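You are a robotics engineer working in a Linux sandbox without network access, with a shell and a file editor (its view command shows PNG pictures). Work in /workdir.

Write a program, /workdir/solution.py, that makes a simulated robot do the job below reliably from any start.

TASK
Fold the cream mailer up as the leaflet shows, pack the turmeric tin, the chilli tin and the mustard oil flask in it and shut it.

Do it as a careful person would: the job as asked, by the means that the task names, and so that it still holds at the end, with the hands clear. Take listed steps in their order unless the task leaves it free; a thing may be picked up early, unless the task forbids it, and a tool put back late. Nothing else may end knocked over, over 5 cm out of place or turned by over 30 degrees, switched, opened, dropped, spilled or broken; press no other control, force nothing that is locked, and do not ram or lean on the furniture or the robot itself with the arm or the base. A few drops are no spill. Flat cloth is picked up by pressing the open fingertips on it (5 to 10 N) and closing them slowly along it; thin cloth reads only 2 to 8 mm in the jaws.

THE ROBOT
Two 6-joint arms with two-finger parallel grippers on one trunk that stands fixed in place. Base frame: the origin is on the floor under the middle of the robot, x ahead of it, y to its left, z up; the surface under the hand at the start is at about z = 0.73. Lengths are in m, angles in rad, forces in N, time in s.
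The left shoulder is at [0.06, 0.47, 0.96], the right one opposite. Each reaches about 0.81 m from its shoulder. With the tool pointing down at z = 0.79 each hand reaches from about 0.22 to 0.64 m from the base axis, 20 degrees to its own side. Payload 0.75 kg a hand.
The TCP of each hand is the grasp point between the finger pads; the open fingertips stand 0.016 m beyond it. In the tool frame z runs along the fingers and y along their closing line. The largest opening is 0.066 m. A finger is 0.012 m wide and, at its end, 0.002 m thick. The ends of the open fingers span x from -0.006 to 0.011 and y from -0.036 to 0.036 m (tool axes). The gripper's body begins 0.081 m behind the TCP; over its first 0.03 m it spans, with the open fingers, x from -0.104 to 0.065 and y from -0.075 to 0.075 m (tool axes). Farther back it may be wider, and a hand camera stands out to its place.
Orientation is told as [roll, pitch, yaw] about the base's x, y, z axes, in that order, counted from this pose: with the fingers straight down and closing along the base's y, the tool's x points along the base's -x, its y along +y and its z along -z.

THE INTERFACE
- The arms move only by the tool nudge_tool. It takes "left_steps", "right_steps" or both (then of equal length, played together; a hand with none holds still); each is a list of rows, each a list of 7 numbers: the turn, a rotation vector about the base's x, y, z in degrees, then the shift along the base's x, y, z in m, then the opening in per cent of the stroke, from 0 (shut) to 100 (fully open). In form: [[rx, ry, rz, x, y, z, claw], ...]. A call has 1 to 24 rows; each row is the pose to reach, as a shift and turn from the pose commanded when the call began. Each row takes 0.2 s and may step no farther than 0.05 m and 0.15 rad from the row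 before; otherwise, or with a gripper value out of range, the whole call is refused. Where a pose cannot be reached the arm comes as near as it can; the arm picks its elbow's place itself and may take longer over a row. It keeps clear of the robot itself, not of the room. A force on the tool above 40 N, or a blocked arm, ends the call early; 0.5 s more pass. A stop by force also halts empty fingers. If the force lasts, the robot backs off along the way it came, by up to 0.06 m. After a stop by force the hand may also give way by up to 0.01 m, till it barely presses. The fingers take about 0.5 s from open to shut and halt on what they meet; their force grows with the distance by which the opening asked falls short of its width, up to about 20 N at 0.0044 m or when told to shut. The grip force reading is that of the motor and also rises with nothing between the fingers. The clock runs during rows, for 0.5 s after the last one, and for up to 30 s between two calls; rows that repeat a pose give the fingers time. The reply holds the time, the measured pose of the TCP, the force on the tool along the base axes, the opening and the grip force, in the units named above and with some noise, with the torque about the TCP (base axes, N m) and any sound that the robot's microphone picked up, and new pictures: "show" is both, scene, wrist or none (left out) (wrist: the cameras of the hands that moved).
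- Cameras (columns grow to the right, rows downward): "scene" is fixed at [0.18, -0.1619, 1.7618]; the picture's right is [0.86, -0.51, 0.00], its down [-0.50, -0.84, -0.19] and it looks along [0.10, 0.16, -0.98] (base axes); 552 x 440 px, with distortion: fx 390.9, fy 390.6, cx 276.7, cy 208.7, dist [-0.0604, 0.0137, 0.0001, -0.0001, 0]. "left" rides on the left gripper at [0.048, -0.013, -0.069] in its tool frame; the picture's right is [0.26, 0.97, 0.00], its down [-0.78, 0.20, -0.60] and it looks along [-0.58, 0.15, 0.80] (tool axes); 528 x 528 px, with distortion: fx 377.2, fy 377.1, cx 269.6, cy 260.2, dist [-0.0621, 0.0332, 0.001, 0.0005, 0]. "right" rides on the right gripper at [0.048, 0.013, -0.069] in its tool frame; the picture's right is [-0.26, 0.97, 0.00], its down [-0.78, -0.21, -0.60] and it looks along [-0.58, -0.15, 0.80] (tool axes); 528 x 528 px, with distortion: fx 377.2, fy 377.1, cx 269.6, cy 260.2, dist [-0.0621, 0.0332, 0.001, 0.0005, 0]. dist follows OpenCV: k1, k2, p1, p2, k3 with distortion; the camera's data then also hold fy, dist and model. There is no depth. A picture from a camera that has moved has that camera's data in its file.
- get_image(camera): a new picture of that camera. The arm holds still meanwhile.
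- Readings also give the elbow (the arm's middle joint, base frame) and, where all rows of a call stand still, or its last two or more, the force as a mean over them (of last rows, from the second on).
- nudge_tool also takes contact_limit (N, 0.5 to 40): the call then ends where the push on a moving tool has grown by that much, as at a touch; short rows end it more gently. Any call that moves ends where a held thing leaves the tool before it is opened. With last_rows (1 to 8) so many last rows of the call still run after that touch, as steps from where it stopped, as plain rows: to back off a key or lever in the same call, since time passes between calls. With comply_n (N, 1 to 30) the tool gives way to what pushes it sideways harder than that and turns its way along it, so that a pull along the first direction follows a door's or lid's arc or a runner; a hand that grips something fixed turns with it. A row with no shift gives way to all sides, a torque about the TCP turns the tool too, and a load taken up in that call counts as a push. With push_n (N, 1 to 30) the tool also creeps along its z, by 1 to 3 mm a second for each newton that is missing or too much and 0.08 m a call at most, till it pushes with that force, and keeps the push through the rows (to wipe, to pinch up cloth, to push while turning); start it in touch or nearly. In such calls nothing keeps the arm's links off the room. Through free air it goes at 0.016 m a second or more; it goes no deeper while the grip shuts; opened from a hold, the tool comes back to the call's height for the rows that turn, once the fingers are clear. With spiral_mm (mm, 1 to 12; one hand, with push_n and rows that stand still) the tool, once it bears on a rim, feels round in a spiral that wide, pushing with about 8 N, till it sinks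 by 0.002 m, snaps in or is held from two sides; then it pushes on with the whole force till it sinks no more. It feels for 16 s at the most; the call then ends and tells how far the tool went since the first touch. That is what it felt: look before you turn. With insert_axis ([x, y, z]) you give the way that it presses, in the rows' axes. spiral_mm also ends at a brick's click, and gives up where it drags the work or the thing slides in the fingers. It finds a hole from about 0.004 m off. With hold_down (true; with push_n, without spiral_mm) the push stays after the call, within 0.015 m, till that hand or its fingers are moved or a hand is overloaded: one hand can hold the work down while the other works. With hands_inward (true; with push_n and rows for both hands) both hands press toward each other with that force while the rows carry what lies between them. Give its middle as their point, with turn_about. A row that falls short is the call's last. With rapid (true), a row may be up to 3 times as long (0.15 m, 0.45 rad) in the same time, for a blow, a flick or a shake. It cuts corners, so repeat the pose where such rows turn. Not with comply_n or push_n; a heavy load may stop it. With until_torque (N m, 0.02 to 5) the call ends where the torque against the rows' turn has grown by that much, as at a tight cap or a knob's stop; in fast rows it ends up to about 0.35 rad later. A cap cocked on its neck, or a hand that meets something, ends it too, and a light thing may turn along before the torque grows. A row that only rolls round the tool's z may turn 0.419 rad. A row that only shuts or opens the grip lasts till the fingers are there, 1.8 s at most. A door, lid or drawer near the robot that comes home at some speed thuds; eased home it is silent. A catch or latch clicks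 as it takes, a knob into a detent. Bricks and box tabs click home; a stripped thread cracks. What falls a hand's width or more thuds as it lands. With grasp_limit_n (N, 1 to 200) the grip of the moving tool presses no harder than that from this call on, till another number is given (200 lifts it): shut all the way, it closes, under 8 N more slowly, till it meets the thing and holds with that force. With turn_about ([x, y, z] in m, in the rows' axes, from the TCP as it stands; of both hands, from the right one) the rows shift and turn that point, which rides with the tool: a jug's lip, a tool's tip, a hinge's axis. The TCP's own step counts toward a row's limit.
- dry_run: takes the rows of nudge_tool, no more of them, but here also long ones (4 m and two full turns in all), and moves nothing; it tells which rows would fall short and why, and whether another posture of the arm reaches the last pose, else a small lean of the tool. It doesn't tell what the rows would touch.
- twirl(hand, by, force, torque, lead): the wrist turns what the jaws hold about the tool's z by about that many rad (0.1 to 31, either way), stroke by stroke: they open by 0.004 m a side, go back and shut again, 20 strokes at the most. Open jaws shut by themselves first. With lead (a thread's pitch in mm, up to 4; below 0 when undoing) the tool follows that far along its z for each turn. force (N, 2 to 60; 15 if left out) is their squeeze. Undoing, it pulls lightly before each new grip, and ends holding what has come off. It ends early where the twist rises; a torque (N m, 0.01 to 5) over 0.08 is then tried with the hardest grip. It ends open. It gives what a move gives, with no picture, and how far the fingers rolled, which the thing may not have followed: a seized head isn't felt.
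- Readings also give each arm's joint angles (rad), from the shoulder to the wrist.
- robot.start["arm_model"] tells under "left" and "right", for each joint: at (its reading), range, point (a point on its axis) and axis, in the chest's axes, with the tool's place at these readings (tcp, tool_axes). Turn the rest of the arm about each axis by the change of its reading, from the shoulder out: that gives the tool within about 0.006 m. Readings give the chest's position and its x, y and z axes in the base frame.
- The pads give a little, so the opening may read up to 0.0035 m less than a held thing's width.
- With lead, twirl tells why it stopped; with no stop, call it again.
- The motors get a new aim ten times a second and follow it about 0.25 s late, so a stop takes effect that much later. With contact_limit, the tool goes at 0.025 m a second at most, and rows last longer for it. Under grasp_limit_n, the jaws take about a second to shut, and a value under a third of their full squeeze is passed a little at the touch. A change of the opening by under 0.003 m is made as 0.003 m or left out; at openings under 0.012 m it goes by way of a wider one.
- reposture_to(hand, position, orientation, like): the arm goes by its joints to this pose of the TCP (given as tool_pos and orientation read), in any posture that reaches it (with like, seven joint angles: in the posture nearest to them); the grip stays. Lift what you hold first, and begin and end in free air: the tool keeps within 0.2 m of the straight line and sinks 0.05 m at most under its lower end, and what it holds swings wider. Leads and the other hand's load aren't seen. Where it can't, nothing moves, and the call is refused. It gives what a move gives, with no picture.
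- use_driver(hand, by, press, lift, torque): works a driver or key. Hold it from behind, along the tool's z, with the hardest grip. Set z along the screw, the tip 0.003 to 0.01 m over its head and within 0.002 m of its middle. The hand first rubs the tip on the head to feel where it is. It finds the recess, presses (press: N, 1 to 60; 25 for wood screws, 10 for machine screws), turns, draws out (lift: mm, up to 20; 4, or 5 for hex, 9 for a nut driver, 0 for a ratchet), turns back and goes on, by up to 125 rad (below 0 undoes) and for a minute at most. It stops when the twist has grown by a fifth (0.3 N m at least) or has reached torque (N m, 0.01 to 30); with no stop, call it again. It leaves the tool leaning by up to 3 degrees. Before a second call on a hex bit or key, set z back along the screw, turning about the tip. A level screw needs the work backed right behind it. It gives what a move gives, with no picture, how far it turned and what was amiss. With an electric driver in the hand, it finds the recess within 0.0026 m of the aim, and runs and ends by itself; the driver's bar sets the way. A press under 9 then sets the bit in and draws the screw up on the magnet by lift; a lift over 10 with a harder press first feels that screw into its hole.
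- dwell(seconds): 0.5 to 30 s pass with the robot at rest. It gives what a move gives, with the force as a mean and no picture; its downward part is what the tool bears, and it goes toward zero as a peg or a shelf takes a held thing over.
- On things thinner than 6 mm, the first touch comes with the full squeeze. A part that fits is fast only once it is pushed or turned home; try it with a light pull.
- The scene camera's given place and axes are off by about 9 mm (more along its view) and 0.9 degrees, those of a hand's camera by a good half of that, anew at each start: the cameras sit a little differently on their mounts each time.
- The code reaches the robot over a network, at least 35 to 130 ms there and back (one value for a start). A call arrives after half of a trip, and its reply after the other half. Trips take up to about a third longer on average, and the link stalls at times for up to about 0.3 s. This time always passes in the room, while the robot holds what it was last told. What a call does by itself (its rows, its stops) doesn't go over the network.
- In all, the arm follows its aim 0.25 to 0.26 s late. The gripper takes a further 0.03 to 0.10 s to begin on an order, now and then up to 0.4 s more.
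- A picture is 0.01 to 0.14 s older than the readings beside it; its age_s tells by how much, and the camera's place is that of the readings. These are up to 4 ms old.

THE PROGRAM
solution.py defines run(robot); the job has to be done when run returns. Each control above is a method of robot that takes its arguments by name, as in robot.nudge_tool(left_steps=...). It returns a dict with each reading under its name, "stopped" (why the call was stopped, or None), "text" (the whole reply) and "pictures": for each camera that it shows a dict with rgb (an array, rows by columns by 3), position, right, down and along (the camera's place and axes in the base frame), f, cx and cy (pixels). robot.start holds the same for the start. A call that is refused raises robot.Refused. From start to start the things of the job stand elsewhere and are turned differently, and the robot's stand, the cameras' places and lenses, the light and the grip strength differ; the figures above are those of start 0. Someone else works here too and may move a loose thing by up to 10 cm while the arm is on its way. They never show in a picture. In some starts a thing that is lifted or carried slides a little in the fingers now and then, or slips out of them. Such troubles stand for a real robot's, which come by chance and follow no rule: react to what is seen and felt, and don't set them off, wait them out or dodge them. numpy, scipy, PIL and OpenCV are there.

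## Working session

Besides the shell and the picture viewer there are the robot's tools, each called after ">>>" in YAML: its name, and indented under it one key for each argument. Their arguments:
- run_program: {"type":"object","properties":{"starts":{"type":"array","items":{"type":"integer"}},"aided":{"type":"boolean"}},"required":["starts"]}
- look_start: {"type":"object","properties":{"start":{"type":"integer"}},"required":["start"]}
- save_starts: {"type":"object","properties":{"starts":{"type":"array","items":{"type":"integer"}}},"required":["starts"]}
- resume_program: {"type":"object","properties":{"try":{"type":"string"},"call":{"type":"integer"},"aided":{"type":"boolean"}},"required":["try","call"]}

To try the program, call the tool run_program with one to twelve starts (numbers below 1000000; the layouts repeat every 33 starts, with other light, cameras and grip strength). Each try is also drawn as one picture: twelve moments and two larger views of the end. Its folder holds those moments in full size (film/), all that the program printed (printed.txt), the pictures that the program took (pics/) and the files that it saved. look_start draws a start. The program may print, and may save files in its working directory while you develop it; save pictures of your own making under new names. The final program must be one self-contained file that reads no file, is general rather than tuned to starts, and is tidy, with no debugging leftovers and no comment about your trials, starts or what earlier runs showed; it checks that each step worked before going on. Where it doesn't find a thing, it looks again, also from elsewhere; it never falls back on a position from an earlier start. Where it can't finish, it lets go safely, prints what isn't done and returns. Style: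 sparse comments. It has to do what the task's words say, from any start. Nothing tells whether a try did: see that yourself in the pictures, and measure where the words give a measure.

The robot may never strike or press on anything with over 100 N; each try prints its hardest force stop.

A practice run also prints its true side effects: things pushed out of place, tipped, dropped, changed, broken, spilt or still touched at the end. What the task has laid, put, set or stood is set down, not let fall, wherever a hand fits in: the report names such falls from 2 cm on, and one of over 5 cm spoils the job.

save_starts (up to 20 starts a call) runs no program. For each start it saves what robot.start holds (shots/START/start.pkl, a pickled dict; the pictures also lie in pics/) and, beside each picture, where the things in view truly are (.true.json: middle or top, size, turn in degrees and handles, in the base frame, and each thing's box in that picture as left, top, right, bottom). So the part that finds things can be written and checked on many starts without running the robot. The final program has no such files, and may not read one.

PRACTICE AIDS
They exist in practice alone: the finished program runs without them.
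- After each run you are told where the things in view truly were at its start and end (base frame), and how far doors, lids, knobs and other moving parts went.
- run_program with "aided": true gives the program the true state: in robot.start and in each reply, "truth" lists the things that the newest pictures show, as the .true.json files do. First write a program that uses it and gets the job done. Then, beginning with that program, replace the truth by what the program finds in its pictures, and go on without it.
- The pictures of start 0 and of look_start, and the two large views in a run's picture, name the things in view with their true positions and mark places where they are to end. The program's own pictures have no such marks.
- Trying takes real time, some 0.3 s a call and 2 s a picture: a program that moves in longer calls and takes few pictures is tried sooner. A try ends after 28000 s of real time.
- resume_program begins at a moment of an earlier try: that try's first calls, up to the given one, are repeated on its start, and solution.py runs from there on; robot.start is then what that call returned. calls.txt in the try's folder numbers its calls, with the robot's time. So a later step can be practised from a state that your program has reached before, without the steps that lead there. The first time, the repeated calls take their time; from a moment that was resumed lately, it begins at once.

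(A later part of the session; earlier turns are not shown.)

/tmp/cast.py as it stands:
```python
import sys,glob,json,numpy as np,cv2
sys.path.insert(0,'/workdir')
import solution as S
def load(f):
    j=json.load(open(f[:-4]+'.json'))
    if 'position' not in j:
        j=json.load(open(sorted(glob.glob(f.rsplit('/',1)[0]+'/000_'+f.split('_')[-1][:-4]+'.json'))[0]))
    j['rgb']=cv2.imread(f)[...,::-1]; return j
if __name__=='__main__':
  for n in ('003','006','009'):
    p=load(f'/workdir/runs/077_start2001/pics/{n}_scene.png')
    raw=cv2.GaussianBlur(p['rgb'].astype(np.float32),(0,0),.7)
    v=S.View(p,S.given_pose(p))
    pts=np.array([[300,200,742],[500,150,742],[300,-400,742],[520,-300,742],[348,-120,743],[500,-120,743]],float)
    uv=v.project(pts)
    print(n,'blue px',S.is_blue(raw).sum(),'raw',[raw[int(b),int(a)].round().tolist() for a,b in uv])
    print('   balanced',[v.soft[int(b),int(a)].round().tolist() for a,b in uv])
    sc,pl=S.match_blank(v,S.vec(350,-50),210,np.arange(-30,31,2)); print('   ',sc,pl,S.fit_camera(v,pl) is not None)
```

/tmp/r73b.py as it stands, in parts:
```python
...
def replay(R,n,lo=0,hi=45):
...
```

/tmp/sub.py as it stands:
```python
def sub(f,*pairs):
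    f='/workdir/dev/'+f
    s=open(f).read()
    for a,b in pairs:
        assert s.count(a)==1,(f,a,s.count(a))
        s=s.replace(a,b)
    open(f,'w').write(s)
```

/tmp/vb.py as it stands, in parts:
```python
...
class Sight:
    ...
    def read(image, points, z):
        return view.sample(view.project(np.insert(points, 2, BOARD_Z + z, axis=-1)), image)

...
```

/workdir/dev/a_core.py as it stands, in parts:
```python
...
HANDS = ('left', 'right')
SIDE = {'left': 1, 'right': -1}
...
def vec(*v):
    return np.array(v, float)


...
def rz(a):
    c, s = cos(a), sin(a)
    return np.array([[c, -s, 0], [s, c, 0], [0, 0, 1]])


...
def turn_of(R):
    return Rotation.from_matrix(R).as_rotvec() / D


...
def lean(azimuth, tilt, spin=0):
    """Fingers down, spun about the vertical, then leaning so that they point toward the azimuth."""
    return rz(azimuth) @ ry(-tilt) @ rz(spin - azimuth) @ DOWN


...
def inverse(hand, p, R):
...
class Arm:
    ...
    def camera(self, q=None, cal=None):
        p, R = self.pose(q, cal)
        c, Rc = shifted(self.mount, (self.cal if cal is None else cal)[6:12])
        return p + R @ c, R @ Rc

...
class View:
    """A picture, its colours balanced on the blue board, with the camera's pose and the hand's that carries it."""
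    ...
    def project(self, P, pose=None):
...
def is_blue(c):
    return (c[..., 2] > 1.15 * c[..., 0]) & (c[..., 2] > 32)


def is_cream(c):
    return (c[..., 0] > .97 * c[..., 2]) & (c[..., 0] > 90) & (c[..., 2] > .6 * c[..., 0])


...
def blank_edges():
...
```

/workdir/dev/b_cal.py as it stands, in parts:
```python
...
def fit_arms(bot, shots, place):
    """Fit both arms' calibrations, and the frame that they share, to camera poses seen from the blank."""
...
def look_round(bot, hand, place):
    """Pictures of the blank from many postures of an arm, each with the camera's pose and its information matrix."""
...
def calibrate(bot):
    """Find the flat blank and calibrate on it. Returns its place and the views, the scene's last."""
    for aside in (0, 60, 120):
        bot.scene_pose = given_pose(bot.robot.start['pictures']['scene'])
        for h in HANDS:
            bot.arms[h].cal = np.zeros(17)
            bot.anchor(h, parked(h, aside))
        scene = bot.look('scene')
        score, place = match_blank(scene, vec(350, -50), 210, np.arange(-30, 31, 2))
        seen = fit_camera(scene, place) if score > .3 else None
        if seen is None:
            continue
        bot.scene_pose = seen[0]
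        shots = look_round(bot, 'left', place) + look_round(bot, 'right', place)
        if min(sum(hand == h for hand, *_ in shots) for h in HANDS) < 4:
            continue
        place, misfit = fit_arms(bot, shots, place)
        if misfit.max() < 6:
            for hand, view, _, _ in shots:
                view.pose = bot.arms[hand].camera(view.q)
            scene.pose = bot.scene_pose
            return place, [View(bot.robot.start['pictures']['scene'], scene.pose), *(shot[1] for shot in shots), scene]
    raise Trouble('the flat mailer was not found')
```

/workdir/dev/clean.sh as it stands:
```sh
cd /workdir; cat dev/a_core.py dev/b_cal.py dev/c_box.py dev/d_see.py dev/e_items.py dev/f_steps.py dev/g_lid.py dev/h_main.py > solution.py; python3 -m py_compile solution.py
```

```bash
cd /workdir; cat > /tmp/r73d.py <<'E'
import sys; sys.path.insert(0,'/tmp')
from r73b import *
out=[]
for d,n,k in (('085',4973,2),('077',1981,9)):
    bot,shots,place,pl,mis=replay(f'/workdir/runs/{d}_start{n}',n,0,43)
    h,v,pose,H=shots[k]
    im=np.clip(v.soft,0,255).astype(np.uint8)[...,::-1].copy()
    m=np.zeros_like(im); m[S.is_blue(v.soft)]=(255,80,0); m[S.is_cream(v.soft)]=(200,255,255)
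    P,N=S.blank_edges(); P,N=P@S.rz(place[2]).T+[place[0],place[1],743.5],N@S.rz(place[2]).T
    for u in v.project(P,pose):
        if np.abs(u).max()<3000:
            for i in (im,m): cv2.circle(i,tuple(int(x) for x in u.round()),1,(0,0,255),-1)
    out.append(np.hstack([im,m]))
    print(v.soft[100,480],v.soft[100,400],v.soft[200,480], S.turn_of(pose[1]@v.pose[1].T),pose[0]-v.pose[0])
cv2.imwrite('/tmp/m.png',np.vstack(out))
E
python3 /tmp/r73d.py
```

```text
[65.23 76.02 87.91] [139.92 124.34 101.05] [ 82.01  97.56 116.14] [ 0.13 -2.49  6.82] [-55.11  -2.19   5.35]
[218.81 196.82 162.59] [189.88 168.28 139.34] [225.4  204.66 168.93] [ 0.8  -0.12 -5.2 ] [-43.53 -11.81  12.81]
```

View /tmp/m.png

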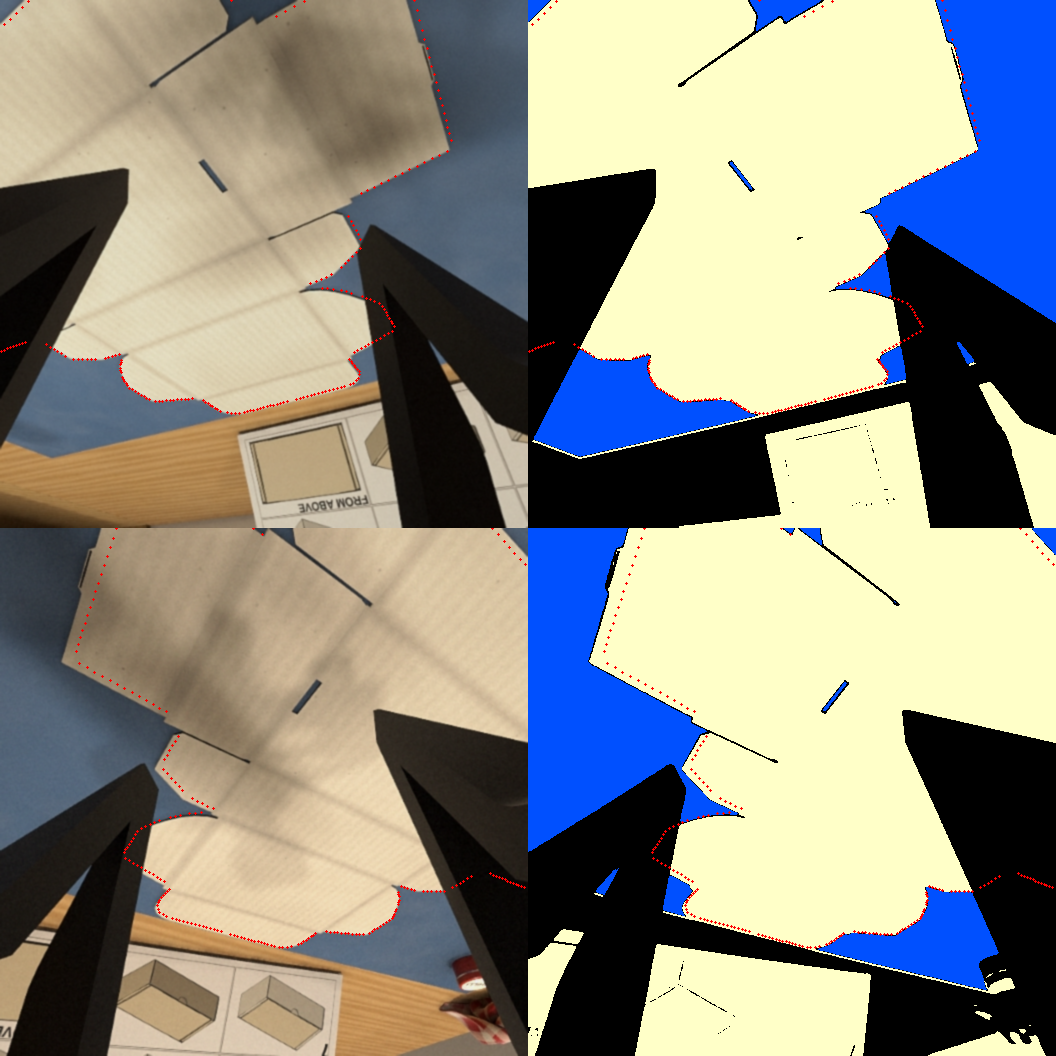

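```bash
cd /workdir; python3 - <<'E'
exec(open('/tmp/sub.py').read())
sub('b_cal.py',("""        bot.scene_pose = seen[0]
        shots = look_round(bot, 'left', place) + look_round(bot, 'right', place)
        if min(sum(hand == h for hand, *_ in shots) for h in HANDS) < 4:
            continue
        place, misfit = fit_arms(bot, shots, place)
        if misfit.max() < 6:
            for hand, view, _, _ in shots:
                view.pose = bot.arms[hand].camera(view.q)
            scene.pose = bot.scene_pose
            return place, [View(bot.robot.start['pictures']['scene'], scene.pose), *(shot[1] for shot in shots), scene]
""","""        shots = look_round(bot, 'left', place) + look_round(bot, 'right', place)
        while min(sum(hand == h for hand, *_ in shots) for h in HANDS) >= 4:
            bot.scene_pose = seen[0]
            fitted, misfit = fit_arms(bot, shots, place)
            if misfit.max() < 4.5:
                for hand, view, _, _ in shots:
                    view.pose = bot.arms[hand].camera(view.q)
                scene.pose = bot.scene_pose
                return fitted, [View(bot.robot.start['pictures']['scene'], scene.pose), *(shot[1] for shot in shots), scene]
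            del shots[misfit.argmax()]
"""),('''"""Find the flat blank and calibrate on it. Returns its place and the views, the scene's last."""''',
'''"""Find the flat blank and calibrate on the shots of it that agree. Returns its place and the views, the scene's last."""'''))
E
sh dev/clean.sh; python3 dev/unused.py
cat > /tmp/r73e.py <<'E'
import sys; sys.path.insert(0,'/tmp')
from r73b import *
for d,n,los in (('085',4973,((0,43),(43,84),(84,130))),('077',1981,((0,43),(43,84))),('074',333,((0,43),(43,84)))):
  for lo,hi in los:
    bot,shots,place,pl,mis=replay(f'/workdir/runs/{d}_start{n}',n,lo,hi)
    k=0
    while mis.max()>=4.5:
        del shots[mis.argmax()]; k+=1
        pl,mis=S.fit_arms(bot,shots,place)
    tips=[]
    for h in S.HANDS:
        a=bot.arms[h]; q=S.inverse(h,S.vec(340,100*S.SIDE[h],760),S.lean(-90*S.SIDE[h],30,90*S.SIDE[h]))
        tips.append(a.pose(q)[0]-[pl[0],pl[1],0])
    print(n,'dropped',k,'max',mis.max().round(1),pl,np.concatenate(tips))
E
python3 /tmp/r73e.py
```

```text
lines 1729 longest 141
4973 dropped 1 max 2.5 [355.26 -19.02  -0.09] [-11.3  118.48 759.26  -2.31 -86.17 759.92]
4973 dropped 1 max 2.3 [354.93 -19.57  -0.12] [-10.97 118.65 758.96  -2.23 -86.17 760.48]
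4973 dropped 1 max 2.1 [355.43 -18.94  -0.08] [-11.02 118.46 758.74  -2.24 -86.23 760.1 ]
1981 dropped 1 max 2.1 [350.82 -17.85   0.21] [ -6.39 118.89 761.93  -4.98 -83.78 761.97]
1981 dropped 0 max 1.6 [351.03 -17.54   0.22] [ -6.23 119.01 761.49  -5.05 -83.74 761.9 ]
333 dropped 0 max 2.9 [298.12 -73.79  -0.78] [ 42.1  169.81 758.95  37.67 -27.71 757.54]
333 dropped 0 max 3.4 [297.72 -73.66  -0.82] [ 42.24 169.46 759.04  37.61 -27.95 757.46]
```

```bash
cd /workdir; cat > /tmp/expo.py <<'E'
import glob,cv2,numpy as np,os,pickle
ran={int(d.split('start')[-1]) for d in glob.glob('/workdir/runs/*_start*')}
rows=[]
for d in glob.glob('/workdir/shots/*'):
    n=int(d.split('/')[-1]); r=[n]
    for c in ('scene','left','right'):
        im=cv2.imread(f'{d}/pics/000_{c}.png').astype(np.float32)
        g=im.mean(-1); res=g-cv2.medianBlur(g,3)
        mid=(g>40)&(g<200)
        gx=np.abs(cv2.Sobel(cv2.GaussianBlur(g,(0,0),.6),cv2.CV_32F,1,0)); gy=np.abs(cv2.Sobel(cv2.GaussianBlur(g,(0,0),2.5),cv2.CV_32F,1,0))
        r+=[(im.min(-1)>245).mean(),np.percentile(g,95),np.mean(np.abs(res[mid]))/g[mid].mean()*100,np.percentile(gx,99.5)/np.percentile(gy,99.5)]
    rows.append(r)
a=np.array(rows); print(len(a))
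for ci,c in enumerate(('scene','left','right')):
    for k,(name,s) in enumerate((('clipped',-1),('dark',1),('grain',-1),('blur',1))):
        col=a[:,1+4*ci+k]; o=np.argsort(s*col)[:6]
        print(c,name,f'med {np.median(col):.2f}',' '.join(f"{int(a[i,0])}{'*' if int(a[i,0]) in ran else ''}:{col[i]:.2f}" for i in o))
E
python3 /tmp/expo.py
```

```text
200
scene clipped med 0.00 4978*:0.13 4973*:0.11 1006*:0.08 17:0.07 1998*:0.06 1001*:0.05
scene dark med 219.00 12:167.00 3017:176.33 3019:180.00 3000:183.33 360*:184.67 3109:185.67
scene grain med 1.25 3069:2.04 3073:1.93 4981*:1.92 3031:1.84 3077:1.76 3094:1.76
scene blur med 2.58 3072:2.15 2:2.19 12:2.22 3071:2.23 3017:2.24 3044:2.27
left clipped med 0.00 330*:0.14 3105:0.11 1992*:0.09 3029:0.08 2000*:0.07 3110:0.04
left dark med 216.50 3042*:139.67 1989*:147.33 9:147.67 3045:176.33 8*:177.67 352*:179.33
left grain med 0.86 3058:1.95 3025:1.91 1001*:1.75 3099:1.71 352*:1.61 3069:1.60
left blur med 2.19 3100:1.69 3030:1.74 3070:1.78 3107:1.78 3011:1.79 3095:1.80
right clipped med 0.00 3001:0.11 358*:0.09 3026:0.05 15:0.04 20:0.03 3072:0.02
right dark med 210.83 3107:155.00 4964*:158.67 3081:159.00 3022:160.67 4972*:169.33 3083*:169.67
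right grain med 0.91 1984*:2.36 1006*:1.77 4979*:1.64 3110:1.57 358*:1.55 3034:1.52
right blur med 2.25 3109:1.83 1998*:1.85 3059:1.85 3033:1.86 356*:1.87 3073:1.89
```

>>> run_program:
  starts: [4973,17,3017,3069,3105,3107,3072,3001]

```text
start 4973: the program ran to its end; ended at 742 s after 311 calls; force stops 0; side effects: none; picture: runs/090_start4973/film.png
truly, at the start (base frame, m): cream mailer middle [0.348, -0.02, 0.743], turned -90.0 degrees; turmeric tin middle [0.367, 0.297, 0.755], turned -112.0 degrees; cream mailer inside top [0.352, -0.02, 0.744], turned -90.0 degrees; chilli tin middle [0.498, 0.328, 0.755], turned 38.0 degrees; mustard oil flask middle [0.481, -0.376, 0.752], turned 80.0 degrees; cream mailer right outer wall middle [0.348, -0.137, 0.743], turned to 0.0 degrees (shut 90.0, open 0.0); cream mailer right front ear middle [0.273, -0.13, 0.743], turned to -0.0 degrees (shut 90.0, open 0.0); cream mailer right wall top middle [0.348, -0.165, 0.743], turned to -0.0 degrees (shut 90.0, open 0.0); cream mailer front wall middle [0.271, -0.02, 0.743], turned to 0.0 degrees (shut 90.0, open 0.0); cream mailer right back ear middle [0.423, -0.13, 0.743], turned to 0.0 degrees (shut 90.0, open 0.0); cream mailer back wall middle [0.425, -0.02, 0.743], turned to -0.0 degrees (shut 90.0, open 0.0); cream mailer right inner wall middle [0.348, -0.193, 0.743], turned to -0.0 degrees (shut 90.0, open 0.0); blue styling board middle [0.413, -0.02, 0.736], turned -90.0 degrees; cream mailer right lid wing middle [0.502, -0.122, 0.743], turned to 0.0 degrees (shut 90.0, open 0.0); cream mailer left inner wall middle [0.348, 0.153, 0.743], turned to -0.0 degrees (shut 90.0, open 0.0); cream mailer lid middle [0.501, -0.02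, 0.743], turned to -0.0 degrees (shut 90.0, open 0.0)
truly, at the end (base frame, m): cream mailer right wall top middle [0.326, -0.102, 0.795], turned to 95.7 degrees (shut 90.0, open 0.0); cream mailer left wall top middle [0.32, 0.076, 0.795], turned to 95.5 degrees (shut 90.0, open 0.0); cream mailer right outer wall middle [0.326, -0.104, 0.769], turned to 89.5 degrees (shut 90.0, open 0.0); cream mailer right lid wing middle [0.325, -0.095, 0.774], turned to 92.4 degrees (shut 90.0, open 0.0); cream mailer left outer wall middle [0.319, 0.078, 0.769], turned to 89.5 degrees (shut 90.0, open 0.0); cream mailer right inner wall middle [0.326, -0.099, 0.769], turned to 83.5 degrees (shut 90.0, open 0.0); cream mailer left lid wing middle [0.319, 0.068, 0.774], turned to 92.8 degrees (shut 90.0, open 0.0); cream mailer left inner wall middle [0.32, 0.073, 0.769], turned to 83.7 degrees (shut 90.0, open 0.0); cream mailer lid middle [0.323, -0.013, 0.793], turned to 90.8 degrees (shut 90.0, open 0.0); cream mailer front wall middle [0.271, -0.015, 0.769], turned to 89.0 degrees (shut 90.0, open 0.0); cream mailer tuck flap middle [0.273, -0.015, 0.768], turned to 88.7 degrees (shut 90.0, open 0.0); cream mailer back wall middle [0.373, -0.011, 0.769], turned to 91.4 degrees (shut 90.0, open 0.0); blue styling board middle [0.413, -0.02, 0.736], turned -90.0 degrees; red towel middle [0.571, 0.478, 0.755], its own corners [[0.664, 0.406, 0.731], [0.557, 0.498, 0.731], [0.521, 0.412, 0.731], [0.652, 0.522, 0.731]], 21% lying open
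truly, parts that move: cream mailer right outer wall turns from 90 (shut) to 0 (open) degrees: 0 at the start, 0 to 91.1 on the way, 89.5 at the end; cream mailer right front ear turns from 90 (shut) to 0 (open) degrees: -0 at the start, -24.8 to 164.8 on the way, 89.4 at the end; cream mailer right wall top turns from 90 (shut) to 0 (open) degrees: -0 at the start, -0 to 97.5 on the way, 95.7 at the end; cream mailer front wall turns from 90 (shut) to 0 (open) degrees: 0 at the start, 0 to 148 on the way, 89 at the end; cream mailer right back ear turns from 90 (shut) to 0 (open) degrees: 0 at the start, -0.9 to 167.5 on the way, 89.5 at the end; cream mailer back wall turns from 90 (shut) to 0 (open) degrees: -0 at the start, -0.1 to 143.8 on the way, 91.4 at the end; cream mailer right inner wall turns from 90 (shut) to 0 (open) degrees: -0 at the start, -0 to 108.2 on the way, 83.5 at the end; cream mailer right lid wing turns from 90 (shut) to 0 (open) degrees: 0 at the start, -7.8 to 164.4 on the way, 92.4 at the end
pack the chilli tin: the chilli tin is not where it was
The mailer is folded, packed and shut.

start 17: the program ran to its end; ended at 807 s after 337 calls; force stops 0; side effects: none; picture: runs/090_start17/film.png
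truly, at the start (base frame, m): cream mailer middle [0.348, -0.07, 0.743], turned -90.0 degrees; turmeric tin middle [0.383, 0.18, 0.755], turned -11.0 degrees; cream mailer inside top [0.352, -0.07, 0.744], turned -90.0 degrees; chilli tin middle [0.572, 0.164, 0.755], turned -50.0 degrees; mustard oil flask middle [0.464, -0.419, 0.752], turned -33.0 degrees; cream mailer left inner wall middle [0.348, 0.103, 0.743], turned to -0.0 degrees (shut 90.0, open 0.0); cream mailer left wall top middle [0.348, 0.075, 0.743], turned to -0.0 degrees (shut 90.0, open 0.0); cream mailer left outer wall middle [0.348, 0.047, 0.743], turned to 0.0 degrees (shut 90.0, open 0.0); cream mailer left front ear middle [0.273, 0.04, 0.743], turned to -0.0 degrees (shut 90.0, open 0.0); cream mailer left back ear middle [0.423, 0.04, 0.743], turned to 0.0 degrees (shut 90.0, open 0.0); cream mailer right inner wall middle [0.348, -0.243, 0.743], turned to -0.0 degrees (shut 90.0, open 0.0); cream mailer right back ear middle [0.423, -0.18, 0.743], turned to 0.0 degrees (shut 90.0, open 0.0); cream mailer right wall top middle [0.348, -0.215, 0.743], turned to -0.0 degrees (shut 90.0, open 0.0); cream mailer right outer wall middle [0.348, -0.187, 0.743], turned to 0.0 degrees (shut 90.0, open 0.0); cream mailer right lid wing middle [0.502, -0.172, 0.743], turned to 0.0 degrees (shut 90.0, open 0.0); cream mailer left lid wing middle [0.502, 0.032, 0.743], turned to 0.0 degrees (shut 90.0, open 0.0)
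truly, at the end (base frame, m): cream mailer left wall top middle [0.342, 0.076, 0.795], turned to 96.8 degrees (shut 90.0, open 0.0); cream mailer right wall top middle [0.347, -0.101, 0.795], turned to 88.4 degrees (shut 90.0, open 0.0); cream mailer right outer wall middle [0.347, -0.103, 0.769], turned to 89.5 degrees (shut 90.0, open 0.0); cream mailer left outer wall middle [0.342, 0.079, 0.769], turned to 89.5 degrees (shut 90.0, open 0.0); cream mailer right lid wing middle [0.346, -0.095, 0.774], turned to 88.9 degrees (shut 90.0, open 0.0); cream mailer left lid wing middle [0.341, 0.069, 0.774], turned to 93.1 degrees (shut 90.0, open 0.0); cream mailer right inner wall middle [0.347, -0.098, 0.77], turned to 90.8 degrees (shut 90.0, open 0.0); cream mailer left inner wall middle [0.342, 0.074, 0.769], turned to 82.4 degrees (shut 90.0, open 0.0); cream mailer lid middle [0.344, -0.012, 0.793], turned to 90.8 degrees (shut 90.0, open 0.0); blue styling board middle [0.413, -0.07, 0.736], turned -90.0 degrees; cream mailer back wall middle [0.395, -0.011, 0.769], turned to 91.5 degrees (shut 90.0, open 0.0); cream mailer front wall middle [0.293, -0.014, 0.769], turned to 89.0 degrees (shut 90.0, open 0.0); cream mailer tuck flap middle [0.295, -0.014, 0.768], turned to 88.7 degrees (shut 90.0, open 0.0); red towel middle [0.571, 0.428, 0.755], its own corners [[0.664, 0.356, 0.731], [0.557, 0.448, 0.731], [0.521, 0.362, 0.731], [0.652, 0.472, 0.731]], 21% lying open; mailer leaflet middle [0.747, -0.091, 0.863], turned -85.0 degrees
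truly, parts that move: cream mailer left inner wall turns from 90 (shut) to 0 (open) degrees: -0 at the start, -0.9 to 106.3 on the way, 82.4 at the end; cream mailer left wall top turns from 90 (shut) to 0 (open) degrees: -0 at the start, -1.4 to 102.7 on the way, 96.8 at the end; cream mailer left outer wall turns from 90 (shut) to 0 (open) degrees: 0 at the start, -1.5 to 90.5 on the way, 89.5 at the end; cream mailer left front ear turns from 90 (shut) to 0 (open) degrees: -0 at the start, -26.2 to 163.8 on the way, 89.4 at the end; cream mailer left back ear turns from 90 (shut) to 0 (open) degrees: 0 at the start, -7.7 to 167.1 on the way, 89.5 at the end; cream mailer right inner wall turns from 90 (shut) to 0 (open) degrees: -0 at the start, -1 to 107.6 on the way, 90.8 at the end; cream mailer right back ear turns from 90 (shut) to 0 (open) degrees: 0 at the start, -1.1 to 167.1 on the way, 89.4 at the end; cream mailer right wall top turns from 90 (shut) to 0 (open) degrees: -0 at the start, -0.3 to 90 on the way, 88.4 at the end
The mailer is folded, packed and shut.

start 3017: the program ran to its end; ended at 821 s after 341 calls; force stops 0; side effects: none; picture: runs/090_start3017/film.png
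truly, at the start (base frame, m): cream mailer middle [0.398, -0.12, 0.743], turned -90.0 degrees; turmeric tin middle [0.417, 0.192, 0.755], turned 101.0 degrees; cream mailer inside top [0.402, -0.12, 0.744], turned -90.0 degrees; chilli tin middle [0.571, 0.042, 0.755], turned -20.0 degrees; mustard oil flask middle [0.432, -0.386, 0.752], turned 90.0 degrees; cream mailer left inner wall middle [0.398, 0.053, 0.743], turned to -0.0 degrees (shut 90.0, open 0.0); cream mailer left wall top middle [0.398, 0.025, 0.743], turned to -0.0 degrees (shut 90.0, open 0.0); cream mailer left front ear middle [0.323, -0.01, 0.743], turned to -0.0 degrees (shut 90.0, open 0.0); cream mailer left outer wall middle [0.398, -0.003, 0.743], turned to 0.0 degrees (shut 90.0, open 0.0); cream mailer right front ear middle [0.323, -0.23, 0.743], turned to -0.0 degrees (shut 90.0, open 0.0); cream mailer left back ear middle [0.473, -0.01, 0.743], turned to 0.0 degrees (shut 90.0, open 0.0); cream mailer front wall middle [0.321, -0.12, 0.743], turned to 0.0 degrees (shut 90.0, open 0.0); cream mailer right outer wall middle [0.398, -0.237, 0.743], turned to 0.0 degrees (shut 90.0, open 0.0); cream mailer right wall top middle [0.398, -0.265, 0.743], turned to -0.0 degrees (shut 90.0, open 0.0); cream mailer right inner wall middle [0.398, -0.293, 0.743], turned to -0.0 degrees (shut 90.0, open 0.0); cream mailer right back ear middle [0.473, -0.23, 0.743], turned to 0.0 degrees (shut 90.0, open 0.0)
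truly, at the end (base frame, m): cream mailer inside top [0.351, -0.015, 0.744], turned -88.0 degrees; cream mailer left wall top middle [0.344, 0.074, 0.795], turned to 96.7 degrees (shut 90.0, open 0.0); cream mailer right wall top middle [0.349, -0.104, 0.795], turned to 87.4 degrees (shut 90.0, open 0.0); cream mailer left outer wall middle [0.344, 0.076, 0.769], turned to 89.5 degrees (shut 90.0, open 0.0); cream mailer left lid wing middle [0.343, 0.066, 0.774], turned to 92.7 degrees (shut 90.0, open 0.0); cream mailer left inner wall middle [0.344, 0.071, 0.769], turned to 82.5 degrees (shut 90.0, open 0.0); cream mailer right outer wall middle [0.349, -0.106, 0.769], turned to 89.5 degrees (shut 90.0, open 0.0); cream mailer right lid wing middle [0.348, -0.097, 0.774], turned to 92.0 degrees (shut 90.0, open 0.0); cream mailer right inner wall middle [0.349, -0.101, 0.77], turned to 91.8 degrees (shut 90.0, open 0.0); cream mailer lid middle [0.346, -0.015, 0.793], turned to 90.8 degrees (shut 90.0, open 0.0); blue styling board middle [0.463, -0.12, 0.736], turned -90.0 degrees; cream mailer back wall middle [0.397, -0.014, 0.769], turned to 91.5 degrees (shut 90.0, open 0.0); cream mailer tuck flap middle [0.297, -0.016, 0.768], turned to 88.8 degrees (shut 90.0, open 0.0); cream mailer front wall middle [0.295, -0.017, 0.769], turned to 89.0 degrees (shut 90.0, open 0.0); red towel middle [0.621, 0.378, 0.755], its own corners [[0.714, 0.306, 0.731], [0.607, 0.398, 0.731], [0.571, 0.312, 0.731], [0.702, 0.422, 0.731]], 21% lying open
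truly, parts that move: cream mailer left inner wall turns from 90 (shut) to 0 (open) degrees: -0 at the start, -0 to 106.3 on the way, 82.5 at the end; cream mailer left wall top turns from 90 (shut) to 0 (open) degrees: -0 at the start, -1.3 to 103.1 on the way, 96.7 at the end; cream mailer left front ear turns from 90 (shut) to 0 (open) degrees: -0 at the start, -27.7 to 160.6 on the way, 89.4 at the end; cream mailer left outer wall turns from 90 (shut) to 0 (open) degrees: 0 at the start, -1.4 to 90.5 on the way, 89.5 at the end; cream mailer right front ear turns from 90 (shut) to 0 (open) degrees: -0 at the start, -27.7 to 161.1 on the way, 89.4 at the end; cream mailer left back ear turns from 90 (shut) to 0 (open) degrees: 0 at the start, -7 to 166.4 on the way, 89.5 at the end; cream mailer front wall turns from 90 (shut) to 0 (open) degrees: 0 at the start, 0 to 149.8 on the way, 89 at the end; cream mailer right outer wall turns from 90 (shut) to 0 (open) degrees: 0 at the start, 0 to 90.5 on the way, 89.5 at the end
The mailer is folded, packed and shut.

start 3069: the program ran to its end; ended at 1006 s after 421 calls; force stops 0; side effects: none; picture: runs/090_start3069/film.png
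truly, at the start (base frame, m): cream mailer middle [0.348, -0.02, 0.743], turned -90.0 degrees; turmeric tin middle [0.337, 0.279, 0.755], turned 24.0 degrees; cream mailer inside top [0.352, -0.02, 0.744], turned -90.0 degrees; chilli tin middle [0.468, 0.283, 0.755], turned 62.0 degrees; mustard oil flask middle [0.382, -0.343, 0.752], turned 34.0 degrees; cream mailer right outer wall middle [0.348, -0.137, 0.743], turned to 0.0 degrees (shut 90.0, open 0.0); cream mailer right wall top middle [0.348, -0.165, 0.743], turned to -0.0 degrees (shut 90.0, open 0.0); cream mailer right front ear middle [0.273, -0.13, 0.743], turned to -0.0 degrees (shut 90.0, open 0.0); cream mailer right inner wall middle [0.348, -0.193, 0.743], turned to -0.0 degrees (shut 90.0, open 0.0); cream mailer left wall top middle [0.348, 0.125, 0.743], turned to -0.0 degrees (shut 90.0, open 0.0); cream mailer left inner wall middle [0.348, 0.153, 0.743], turned to -0.0 degrees (shut 90.0, open 0.0); cream mailer left outer wall middle [0.348, 0.097, 0.743], turned to 0.0 degrees (shut 90.0, open 0.0); cream mailer right back ear middle [0.423, -0.13, 0.743], turned to 0.0 degrees (shut 90.0, open 0.0); cream mailer left front ear middle [0.273, 0.09, 0.743], turned to -0.0 degrees (shut 90.0, open 0.0); cream mailer front wall middle [0.271, -0.02, 0.743], turned to 0.0 degrees (shut 90.0, open 0.0); cream mailer left back ear middle [0.423, 0.09, 0.743], turned to 0.0 degrees (shut 90.0, open 0.0)
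truly, at the end (base frame, m): cream mailer left wall top middle [0.342, 0.074, 0.795], turned to 95.7 degrees (shut 90.0, open 0.0); cream mailer right wall top middle [0.344, -0.103, 0.795], turned to 86.6 degrees (shut 90.0, open 0.0); cream mailer left outer wall middle [0.342, 0.077, 0.769], turned to 89.5 degrees (shut 90.0, open 0.0); cream mailer left lid wing middle [0.341, 0.067, 0.774], turned to 93.4 degrees (shut 90.0, open 0.0); cream mailer left inner wall middle [0.342, 0.072, 0.769], turned to 83.4 degrees (shut 90.0, open 0.0); cream mailer right outer wall middle [0.344, -0.105, 0.769], turned to 89.5 degrees (shut 90.0, open 0.0); cream mailer right lid wing middle [0.343, -0.097, 0.774], turned to 88.9 degrees (shut 90.0, open 0.0); cream mailer right inner wall middle [0.344, -0.1, 0.77], turned to 92.6 degrees (shut 90.0, open 0.0); cream mailer lid middle [0.343, -0.014, 0.793], turned to 90.9 degrees (shut 90.0, open 0.0); cream mailer back wall middle [0.393, -0.014, 0.769], turned to 91.5 degrees (shut 90.0, open 0.0); cream mailer front wall middle [0.291, -0.015, 0.769], turned to 89.0 degrees (shut 90.0, open 0.0); cream mailer tuck flap middle [0.293, -0.015, 0.768], turned to 88.7 degrees (shut 90.0, open 0.0); blue styling board middle [0.413, -0.02, 0.736], turned -90.0 degrees; red towel middle [0.571, 0.478, 0.755], its own corners [[0.664, 0.406, 0.731], [0.557, 0.498, 0.731], [0.521, 0.412, 0.731], [0.652, 0.522, 0.731]], 21% lying open; mailer leaflet middle [0.738, 0.008, 0.863], turned -92.0 degrees
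truly, parts that move: cream mailer right outer wall turns from 90 (shut) to 0 (open) degrees: 0 at the start, 0 to 90.6 on the way, 89.5 at the end; cream mailer right wall top turns from 90 (shut) to 0 (open) degrees: -0 at the start, -0.8 to 88.3 on the way, 86.6 at the end; cream mailer right front ear turns from 90 (shut) to 0 (open) degrees: -0 at the start, -27 to 159.8 on the way, 89.4 at the end; cream mailer right inner wall turns from 90 (shut) to 0 (open) degrees: -0 at the start, -0.8 to 109 on the way, 92.6 at the end; cream mailer left wall top turns from 90 (shut) to 0 (open) degrees: -0 at the start, -1.4 to 103.1 on the way, 95.7 at the end; cream mailer left inner wall turns from 90 (shut) to 0 (open) degrees: -0 at the start, -0 to 107 on the way, 83.4 at the end; cream mailer left outer wall turns from 90 (shut) to 0 (open) degrees: 0 at the start, -1.5 to 90.5 on the way, 89.5 at the end; cream mailer right back ear turns from 90 (shut) to 0 (open) degrees: 0 at the start, -0.9 to 167.1 on the way, 89.5 at the end
pack the chilli tin: the chilli tin is not where it was
The mailer is folded, packed and shut.

start 3105: the program ran to its end; ended at 772 s after 322 calls; force stops 0; side effects: none; picture: runs/090_start3105/film.png
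truly, at the start (base frame, m): cream mailer middle [0.298, -0.07, 0.743], turned -90.0 degrees; turmeric tin middle [0.313, 0.175, 0.755], turned 8.0 degrees; cream mailer inside top [0.302, -0.07, 0.744], turned -90.0 degrees; chilli tin middle [0.412, 0.12, 0.755], turned 58.0 degrees; mustard oil flask middle [0.437, -0.322, 0.752], turned -148.0 degrees; cream mailer right lid wing middle [0.452, -0.172, 0.743], turned to 0.0 degrees (shut 90.0, open 0.0); cream mailer right back ear middle [0.373, -0.18, 0.743], turned to 0.0 degrees (shut 90.0, open 0.0); cream mailer right inner wall middle [0.298, -0.243, 0.743], turned to -0.0 degrees (shut 90.0, open 0.0); cream mailer right wall top middle [0.298, -0.215, 0.743], turned to -0.0 degrees (shut 90.0, open 0.0); cream mailer right outer wall middle [0.298, -0.187, 0.743], turned to 0.0 degrees (shut 90.0, open 0.0); cream mailer left wall top middle [0.298, 0.075, 0.743], turned to -0.0 degrees (shut 90.0, open 0.0); cream mailer left back ear middle [0.373, 0.04, 0.743], turned to 0.0 degrees (shut 90.0, open 0.0); cream mailer left outer wall middle [0.298, 0.047, 0.743], turned to 0.0 degrees (shut 90.0, open 0.0); cream mailer left inner wall middle [0.298, 0.103, 0.743], turned to -0.0 degrees (shut 90.0, open 0.0); cream mailer lid middle [0.451, -0.07, 0.743], turned to -0.0 degrees (shut 90.0, open 0.0); cream mailer tuck flap middle [0.524, -0.07, 0.743], turned to -0.0 degrees (shut 90.0, open 0.0)
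truly, at the end (base frame, m): cream mailer right wall top middle [0.345, -0.11, 0.795], turned to 95.8 degrees (shut 90.0, open 0.0); cream mailer left wall top middle [0.339, 0.068, 0.795], turned to 96.0 degrees (shut 90.0, open 0.0); cream mailer right outer wall middle [0.345, -0.112, 0.769], turned to 89.5 degrees (shut 90.0, open 0.0); cream mailer right lid wing middle [0.344, -0.103, 0.774], turned to 92.7 degrees (shut 90.0, open 0.0); cream mailer right inner wall middle [0.345, -0.107, 0.769], turned to 83.3 degrees (shut 90.0, open 0.0); cream mailer left outer wall middle [0.339, 0.07, 0.769], turned to 89.5 degrees (shut 90.0, open 0.0); cream mailer left lid wing middle [0.339, 0.061, 0.774], turned to 92.1 degrees (shut 90.0, open 0.0); cream mailer left inner wall middle [0.339, 0.065, 0.769], turned to 83.2 degrees (shut 90.0, open 0.0); cream mailer lid middle [0.342, -0.021, 0.793], turned to 90.8 degrees (shut 90.0, open 0.0); blue styling board middle [0.363, -0.07, 0.736], turned -90.0 degrees; cream mailer front wall middle [0.291, -0.023, 0.769], turned to 89.0 degrees (shut 90.0, open 0.0); cream mailer tuck flap middle [0.293, -0.023, 0.768], turned to 88.7 degrees (shut 90.0, open 0.0); cream mailer back wall middle [0.392, -0.02, 0.769], turned to 91.4 degrees (shut 90.0, open 0.0); red towel middle [0.521, 0.428, 0.755], its own corners [[0.614, 0.356, 0.731], [0.507, 0.448, 0.731], [0.471, 0.362, 0.731], [0.602, 0.472, 0.731]], 21% lying open; mailer leaflet middle [0.688, -0.034, 0.863], turned -84.0 degrees
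truly, parts that move: cream mailer right lid wing turns from 90 (shut) to 0 (open) degrees: 0 at the start, -9.4 to 165.1 on the way, 92.7 at the end; cream mailer right back ear turns from 90 (shut) to 0 (open) degrees: 0 at the start, -1.1 to 166.8 on the way, 89.5 at the end; cream mailer right inner wall turns from 90 (shut) to 0 (open) degrees: -0 at the start, -0 to 107.3 on the way, 83.3 at the end; cream mailer right wall top turns from 90 (shut) to 0 (open) degrees: -0 at the start, -0 to 97.6 on the way, 95.8 at the end; cream mailer right outer wall turns from 90 (shut) to 0 (open) degrees: 0 at the start, -0.1 to 90.7 on the way, 89.5 at the end; cream mailer left wall top turns from 90 (shut) to 0 (open) degrees: -0 at the start, -1.4 to 102.6 on the way, 96 at the end; cream mailer left back ear turns from 90 (shut) to 0 (open) degrees: 0 at the start, -6.7 to 172 on the way, 89.5 at the end; cream mailer left outer wall turns from 90 (shut) to 0 (open) degrees: 0 at the start, -1.5 to 90.5 on the way, 89.5 at the end
The mailer is folded, packed and shut.

start 3107: the program ran to its end; ended at 865 s after 367 calls; force stops 0; side effects: none; picture: runs/090_start3107/film.png
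truly, at the start (base frame, m): cream mailer middle [0.348, -0.12, 0.743], turned -90.0 degrees; turmeric tin middle [0.362, 0.224, 0.755], turned 162.0 degrees; cream mailer inside top [0.352, -0.12, 0.744], turned -90.0 degrees; chilli tin middle [0.478, 0.059, 0.755], turned 13.0 degrees; mustard oil flask middle [0.427, -0.501, 0.752], turned 145.0 degrees; cream mailer right back ear middle [0.423, -0.23, 0.743], turned to 0.0 degrees (shut 90.0, open 0.0); cream mailer right inner wall middle [0.348, -0.293, 0.743], turned to -0.0 degrees (shut 90.0, open 0.0); cream mailer right wall top middle [0.348, -0.265, 0.743], turned to -0.0 degrees (shut 90.0, open 0.0); cream mailer right lid wing middle [0.502, -0.222, 0.743], turned to 0.0 degrees (shut 90.0, open 0.0); cream mailer right outer wall middle [0.348, -0.237, 0.743], turned to 0.0 degrees (shut 90.0, open 0.0); cream mailer left front ear middle [0.273, -0.01, 0.743], turned to -0.0 degrees (shut 90.0, open 0.0); cream mailer left inner wall middle [0.348, 0.053, 0.743], turned to -0.0 degrees (shut 90.0, open 0.0); cream mailer right front ear middle [0.273, -0.23, 0.743], turned to -0.0 degrees (shut 90.0, open 0.0); cream mailer left wall top middle [0.348, 0.025, 0.743], turned to -0.0 degrees (shut 90.0, open 0.0); cream mailer left outer wall middle [0.348, -0.003, 0.743], turned to 0.0 degrees (shut 90.0, open 0.0); cream mailer back wall middle [0.425, -0.12, 0.743], turned to -0.0 degrees (shut 90.0, open 0.0)
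truly, at the end (base frame, m): cream mailer left wall top middle [0.34, 0.075, 0.795], turned to 96.5 degrees (shut 90.0, open 0.0); cream mailer right wall top middle [0.343, -0.103, 0.795], turned to 95.9 degrees (shut 90.0, open 0.0); cream mailer left outer wall middle [0.34, 0.077, 0.769], turned to 89.5 degrees (shut 90.0, open 0.0); cream mailer right outer wall middle [0.343, -0.105, 0.769], turned to 89.5 degrees (shut 90.0, open 0.0); cream mailer left lid wing middle [0.339, 0.068, 0.774], turned to 92.3 degrees (shut 90.0, open 0.0); cream mailer right lid wing middle [0.342, -0.096, 0.774], turned to 92.0 degrees (shut 90.0, open 0.0); cream mailer left inner wall middle [0.34, 0.072, 0.769], turned to 82.7 degrees (shut 90.0, open 0.0); cream mailer right inner wall middle [0.343, -0.1, 0.769], turned to 83.3 degrees (shut 90.0, open 0.0); blue styling board middle [0.413, -0.12, 0.736], turned -90.0 degrees; cream mailer lid middle [0.342, -0.014, 0.793], turned to 90.8 degrees (shut 90.0, open 0.0); cream mailer back wall middle [0.392, -0.013, 0.769], turned to 91.5 degrees (shut 90.0, open 0.0); cream mailer front wall middle [0.29, -0.015, 0.769], turned to 89.0 degrees (shut 90.0, open 0.0); cream mailer tuck flap middle [0.292, -0.015, 0.768], turned to 88.8 degrees (shut 90.0, open 0.0); red towel middle [0.571, 0.378, 0.755], its own corners [[0.664, 0.306, 0.731], [0.557, 0.398, 0.731], [0.521, 0.312, 0.731], [0.652, 0.422, 0.731]], 21% lying open
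truly, parts that move: cream mailer right back ear turns from 90 (shut) to 0 (open) degrees: 0 at the start, -1 to 167.7 on the way, 89.5 at the end; cream mailer right inner wall turns from 90 (shut) to 0 (open) degrees: -0 at the start, -0 to 107.1 on the way, 83.3 at the end; cream mailer right wall top turns from 90 (shut) to 0 (open) degrees: -0 at the start, -0 to 97.4 on the way, 95.9 at the end; cream mailer right lid wing turns from 90 (shut) to 0 (open) degrees: 0 at the start, -8.7 to 164.3 on the way, 92 at the end; cream mailer right outer wall turns from 90 (shut) to 0 (open) degrees: 0 at the start, 0 to 90.8 on the way, 89.5 at the end; cream mailer left front ear turns from 90 (shut) to 0 (open) degrees: -0 at the start, -27.7 to 161.5 on the way, 89.4 at the end; cream mailer left inner wall turns from 90 (shut) to 0 (open) degrees: -0 at the start, -0.7 to 106.7 on the way, 82.7 at the end; cream mailer right front ear turns from 90 (shut) to 0 (open) degrees: -0 at the start, -27.7 to 161.9 on the way, 89.4 at the end
The mailer is folded, packed and shut.

start 3072: the program ran to its end; ended at 929 s after 399 calls; force stops 0; side effects: none; picture: runs/090_start3072/film.png
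truly, at the start (base frame, m): cream mailer middle [0.298, -0.07, 0.743], turned -90.0 degrees; turmeric tin middle [0.313, 0.175, 0.755], turned 8.0 degrees; cream mailer inside top [0.302, -0.07, 0.744], turned -90.0 degrees; chilli tin middle [0.412, 0.12, 0.755], turned 58.0 degrees; mustard oil flask middle [0.437, -0.322, 0.752], turned -148.0 degrees; cream mailer left wall top middle [0.298, 0.075, 0.743], turned to -0.0 degrees (shut 90.0, open 0.0); cream mailer left back ear middle [0.373, 0.04, 0.743], turned to 0.0 degrees (shut 90.0, open 0.0); cream mailer left inner wall middle [0.298, 0.103, 0.743], turned to -0.0 degrees (shut 90.0, open 0.0); cream mailer left outer wall middle [0.298, 0.047, 0.743], turned to 0.0 degrees (shut 90.0, open 0.0); cream mailer left lid wing middle [0.452, 0.032, 0.743], turned to 0.0 degrees (shut 90.0, open 0.0); cream mailer left front ear middle [0.223, 0.04, 0.743], turned to -0.0 degrees (shut 90.0, open 0.0); cream mailer back wall middle [0.375, -0.07, 0.743], turned to -0.0 degrees (shut 90.0, open 0.0); blue styling board middle [0.363, -0.07, 0.736], turned -90.0 degrees; cream mailer lid middle [0.451, -0.07, 0.743], turned to -0.0 degrees (shut 90.0, open 0.0); cream mailer front wall middle [0.221, -0.07, 0.743], turned to 0.0 degrees (shut 90.0, open 0.0); cream mailer right outer wall middle [0.298, -0.187, 0.743], turned to 0.0 degrees (shut 90.0, open 0.0)
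truly, at the end (base frame, m): cream mailer middle [0.333, -0.016, 0.743], turned -89.0 degrees; cream mailer left wall top middle [0.331, 0.073, 0.795], turned to 95.8 degrees (shut 90.0, open 0.0); cream mailer right wall top middle [0.335, -0.105, 0.795], turned to 86.3 degrees (shut 90.0, open 0.0); cream mailer left outer wall middle [0.331, 0.075, 0.769], turned to 89.5 degrees (shut 90.0, open 0.0); cream mailer left lid wing middle [0.33, 0.065, 0.774], turned to 93.5 degrees (shut 90.0, open 0.0); cream mailer right outer wall middle [0.335, -0.107, 0.769], turned to 89.5 degrees (shut 90.0, open 0.0); cream mailer left inner wall middle [0.331, 0.07, 0.769], turned to 83.4 degrees (shut 90.0, open 0.0); cream mailer right lid wing middle [0.334, -0.098, 0.774], turned to 91.4 degrees (shut 90.0, open 0.0); cream mailer right inner wall middle [0.335, -0.102, 0.77], turned to 92.9 degrees (shut 90.0, open 0.0); cream mailer lid middle [0.333, -0.016, 0.793], turned to 90.9 degrees (shut 90.0, open 0.0); blue styling board middle [0.363, -0.07, 0.736], turned -90.0 degrees; cream mailer back wall middle [0.383, -0.015, 0.769], turned to 91.5 degrees (shut 90.0, open 0.0); cream mailer front wall middle [0.281, -0.017, 0.769], turned to 89.0 degrees (shut 90.0, open 0.0); cream mailer tuck flap middle [0.283, -0.017, 0.768], turned to 88.7 degrees (shut 90.0, open 0.0); red towel middle [0.521, 0.428, 0.755], its own corners [[0.614, 0.356, 0.731], [0.507, 0.448, 0.731], [0.471, 0.362, 0.731], [0.602, 0.472, 0.731]], 21% lying open; mailer leaflet middle [0.688, -0.034, 0.863], turned -84.0 degrees
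truly, parts that move: cream mailer left wall top turns from 90 (shut) to 0 (open) degrees: -0 at the start, -1.3 to 102.9 on the way, 95.8 at the end; cream mailer left back ear turns from 90 (shut) to 0 (open) degrees: 0 at the start, -6.8 to 166.7 on the way, 89.5 at the end; cream mailer left inner wall turns from 90 (shut) to 0 (open) degrees: -0 at the start, -0 to 108.6 on the way, 83.4 at the end; cream mailer left outer wall turns from 90 (shut) to 0 (open) degrees: 0 at the start, -1.4 to 90.5 on the way, 89.5 at the end; cream mailer left lid wing turns from 90 (shut) to 0 (open) degrees: 0 at the start, 0 to 167.1 on the way, 93.5 at the end; cream mailer left front ear turns from 90 (shut) to 0 (open) degrees: -0 at the start, -25.4 to 161.2 on the way, 89.4 at the end; cream mailer back wall turns from 90 (shut) to 0 (open) degrees: -0 at the start, -0 to 143.7 on the way, 91.5 at the end; cream mailer lid turns from 90 (shut) to 0 (open) degrees: -0 at the start, -3.9 to 90.9 on the way, 90.9 at the end
The mailer is folded, packed and shut.

start 3001: the program ran to its end; ended at 811 s after 335 calls; force stops 0; side effects: none; picture: runs/090_start3001/film.png
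truly, at the start (base frame, m): cream mailer middle [0.351, -0.048, 0.743], turned -90.0 degrees; turmeric tin middle [0.339, 0.274, 0.755], turned 44.0 degrees; cream mailer inside top [0.355, -0.048, 0.744], turned -90.0 degrees; chilli tin middle [0.475, 0.281, 0.755], turned 11.0 degrees; mustard oil flask middle [0.496, -0.344, 0.752], turned -1.0 degrees; cream mailer right outer wall middle [0.351, -0.165, 0.743], turned to 0.0 degrees (shut 90.0, open 0.0); cream mailer left inner wall middle [0.351, 0.125, 0.743], turned to -0.0 degrees (shut 90.0, open 0.0); cream mailer right front ear middle [0.276, -0.159, 0.743], turned to -0.0 degrees (shut 90.0, open 0.0); cream mailer right wall top middle [0.351, -0.194, 0.743], turned to -0.0 degrees (shut 90.0, open 0.0); cream mailer front wall middle [0.274, -0.048, 0.743], turned to 0.0 degrees (shut 90.0, open 0.0); cream mailer right back ear middle [0.426, -0.159, 0.743], turned to 0.0 degrees (shut 90.0, open 0.0); cream mailer back wall middle [0.428, -0.048, 0.743], turned to -0.0 degrees (shut 90.0, open 0.0); cream mailer left wall top middle [0.351, 0.097, 0.743], turned to -0.0 degrees (shut 90.0, open 0.0); blue styling board middle [0.416, -0.048, 0.736], turned -90.0 degrees; cream mailer right inner wall middle [0.351, -0.221, 0.743], turned to -0.0 degrees (shut 90.0, open 0.0); cream mailer left outer wall middle [0.351, 0.069, 0.743], turned to 0.0 degrees (shut 90.0, open 0.0)
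truly, at the end (base frame, m): cream mailer right wall top middle [0.339, -0.123, 0.795], turned to 89.4 degrees (shut 90.0, open 0.0); cream mailer left wall top middle [0.335, 0.054, 0.795], turned to 95.7 degrees (shut 90.0, open 0.0); cream mailer right outer wall middle [0.339, -0.126, 0.769], turned to 89.5 degrees (shut 90.0, open 0.0); cream mailer left outer wall middle [0.335, 0.056, 0.769], turned to 89.5 degrees (shut 90.0, open 0.0); cream mailer right lid wing middle [0.338, -0.118, 0.774], turned to 88.8 degrees (shut 90.0, open 0.0); cream mailer left lid wing middle [0.334, 0.047, 0.774], turned to 93.7 degrees (shut 90.0, open 0.0); cream mailer right inner wall middle [0.339, -0.12, 0.77], turned to 89.8 degrees (shut 90.0, open 0.0); cream mailer left inner wall middle [0.335, 0.051, 0.769], turned to 83.5 degrees (shut 90.0, open 0.0); cream mailer lid middle [0.337, -0.035, 0.793], turned to 90.9 degrees (shut 90.0, open 0.0); cream mailer back wall middle [0.388, -0.033, 0.769], turned to 91.5 degrees (shut 90.0, open 0.0); cream mailer front wall middle [0.286, -0.036, 0.769], turned to 89.0 degrees (shut 90.0, open 0.0); cream mailer tuck flap middle [0.288, -0.036, 0.768], turned to 88.6 degrees (shut 90.0, open 0.0); blue styling board middle [0.416, -0.048, 0.736], turned -90.0 degrees; mailer leaflet middle [0.72, -0.056, 0.863], turned -90.0 degrees; red towel middle [0.571, 0.478, 0.755], its own corners [[0.664, 0.406, 0.731], [0.557, 0.498, 0.731], [0.521, 0.412, 0.731], [0.652, 0.522, 0.731]], 21% lying open
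truly, parts that move: cream mailer right outer wall turns from 90 (shut) to 0 (open) degrees: 0 at the start, 0 to 90.8 on the way, 89.5 at the end; cream mailer left inner wall turns from 90 (shut) to 0 (open) degrees: -0 at the start, -0 to 109.4 on the way, 83.5 at the end; cream mailer right front ear turns from 90 (shut) to 0 (open) degrees: -0 at the start, -27.7 to 160.8 on the way, 89.4 at the end; cream mailer right wall top turns from 90 (shut) to 0 (open) degrees: -0 at the start, -0.3 to 90.9 on the way, 89.4 at the end; cream mailer front wall turns from 90 (shut) to 0 (open) degrees: 0 at the start, 0 to 149.2 on the way, 89 at the end; cream mailer right back ear turns from 90 (shut) to 0 (open) degrees: 0 at the start, -8.1 to 165.7 on the way, 89.5 at the end; cream mailer back wall turns from 90 (shut) to 0 (open) degrees: -0 at the start, -0 to 144.5 on the way, 91.5 at the end; cream mailer left wall top turns from 90 (shut) to 0 (open) degrees: -0 at the start, -1.5 to 102.6 on the way, 95.7 at the end
pack the mustard oil flask: the mustard oil flask is not where it was
The mailer is folded, packed and shut.
```

```bash
cd /workdir; cp solution.py dev/good_090.py; python3 dev/ends.py 090; cat dev/ends.py
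```

```text
import sys,glob,json,numpy as np,cv2
tiles=[]
for d in sorted(glob.glob(f'/workdir/runs/{sys.argv[1]}_*')):
    sc=sorted(glob.glob(d+'/pics/*_scene.png'),key=lambda f:int(f.split('/')[-1].split('_')[0]))
    row=[]
    for f in (sc[-2],sc[-1]):
        j=json.load(open(f[:-4]+'.json')) if 'position' in json.load(open(f[:-4]+'.json')) else None
        j=j or json.load(open(sc[0][:-4]+'.json'))
        X=np.array([.338,-.015,.77])-j['position']; z=X@j['along']; u=j['cx']+j['f']*(X@j['right'])/z; v=j['cy']+j['f']*(X@j['down'])/z
        im=cv2.getRectSubPix(cv2.imread(f),(110,100),(float(u),float(v))); row.append(cv2.resize(im,None,fx=2.2,fy=2.2,interpolation=cv2.INTER_CUBIC))
    t=np.hstack(row); cv2.putText(t,d.split('start')[1],(4,18),0,.6,(0,0,255),2); tiles.append(t)
while len(tiles)%3: tiles.append(tiles[0]*0)
cv2.imwrite('/tmp/ends.png',np.vstack([np.hstack(tiles[i:i+3]) for i in range(0,len(tiles),3)]))
```

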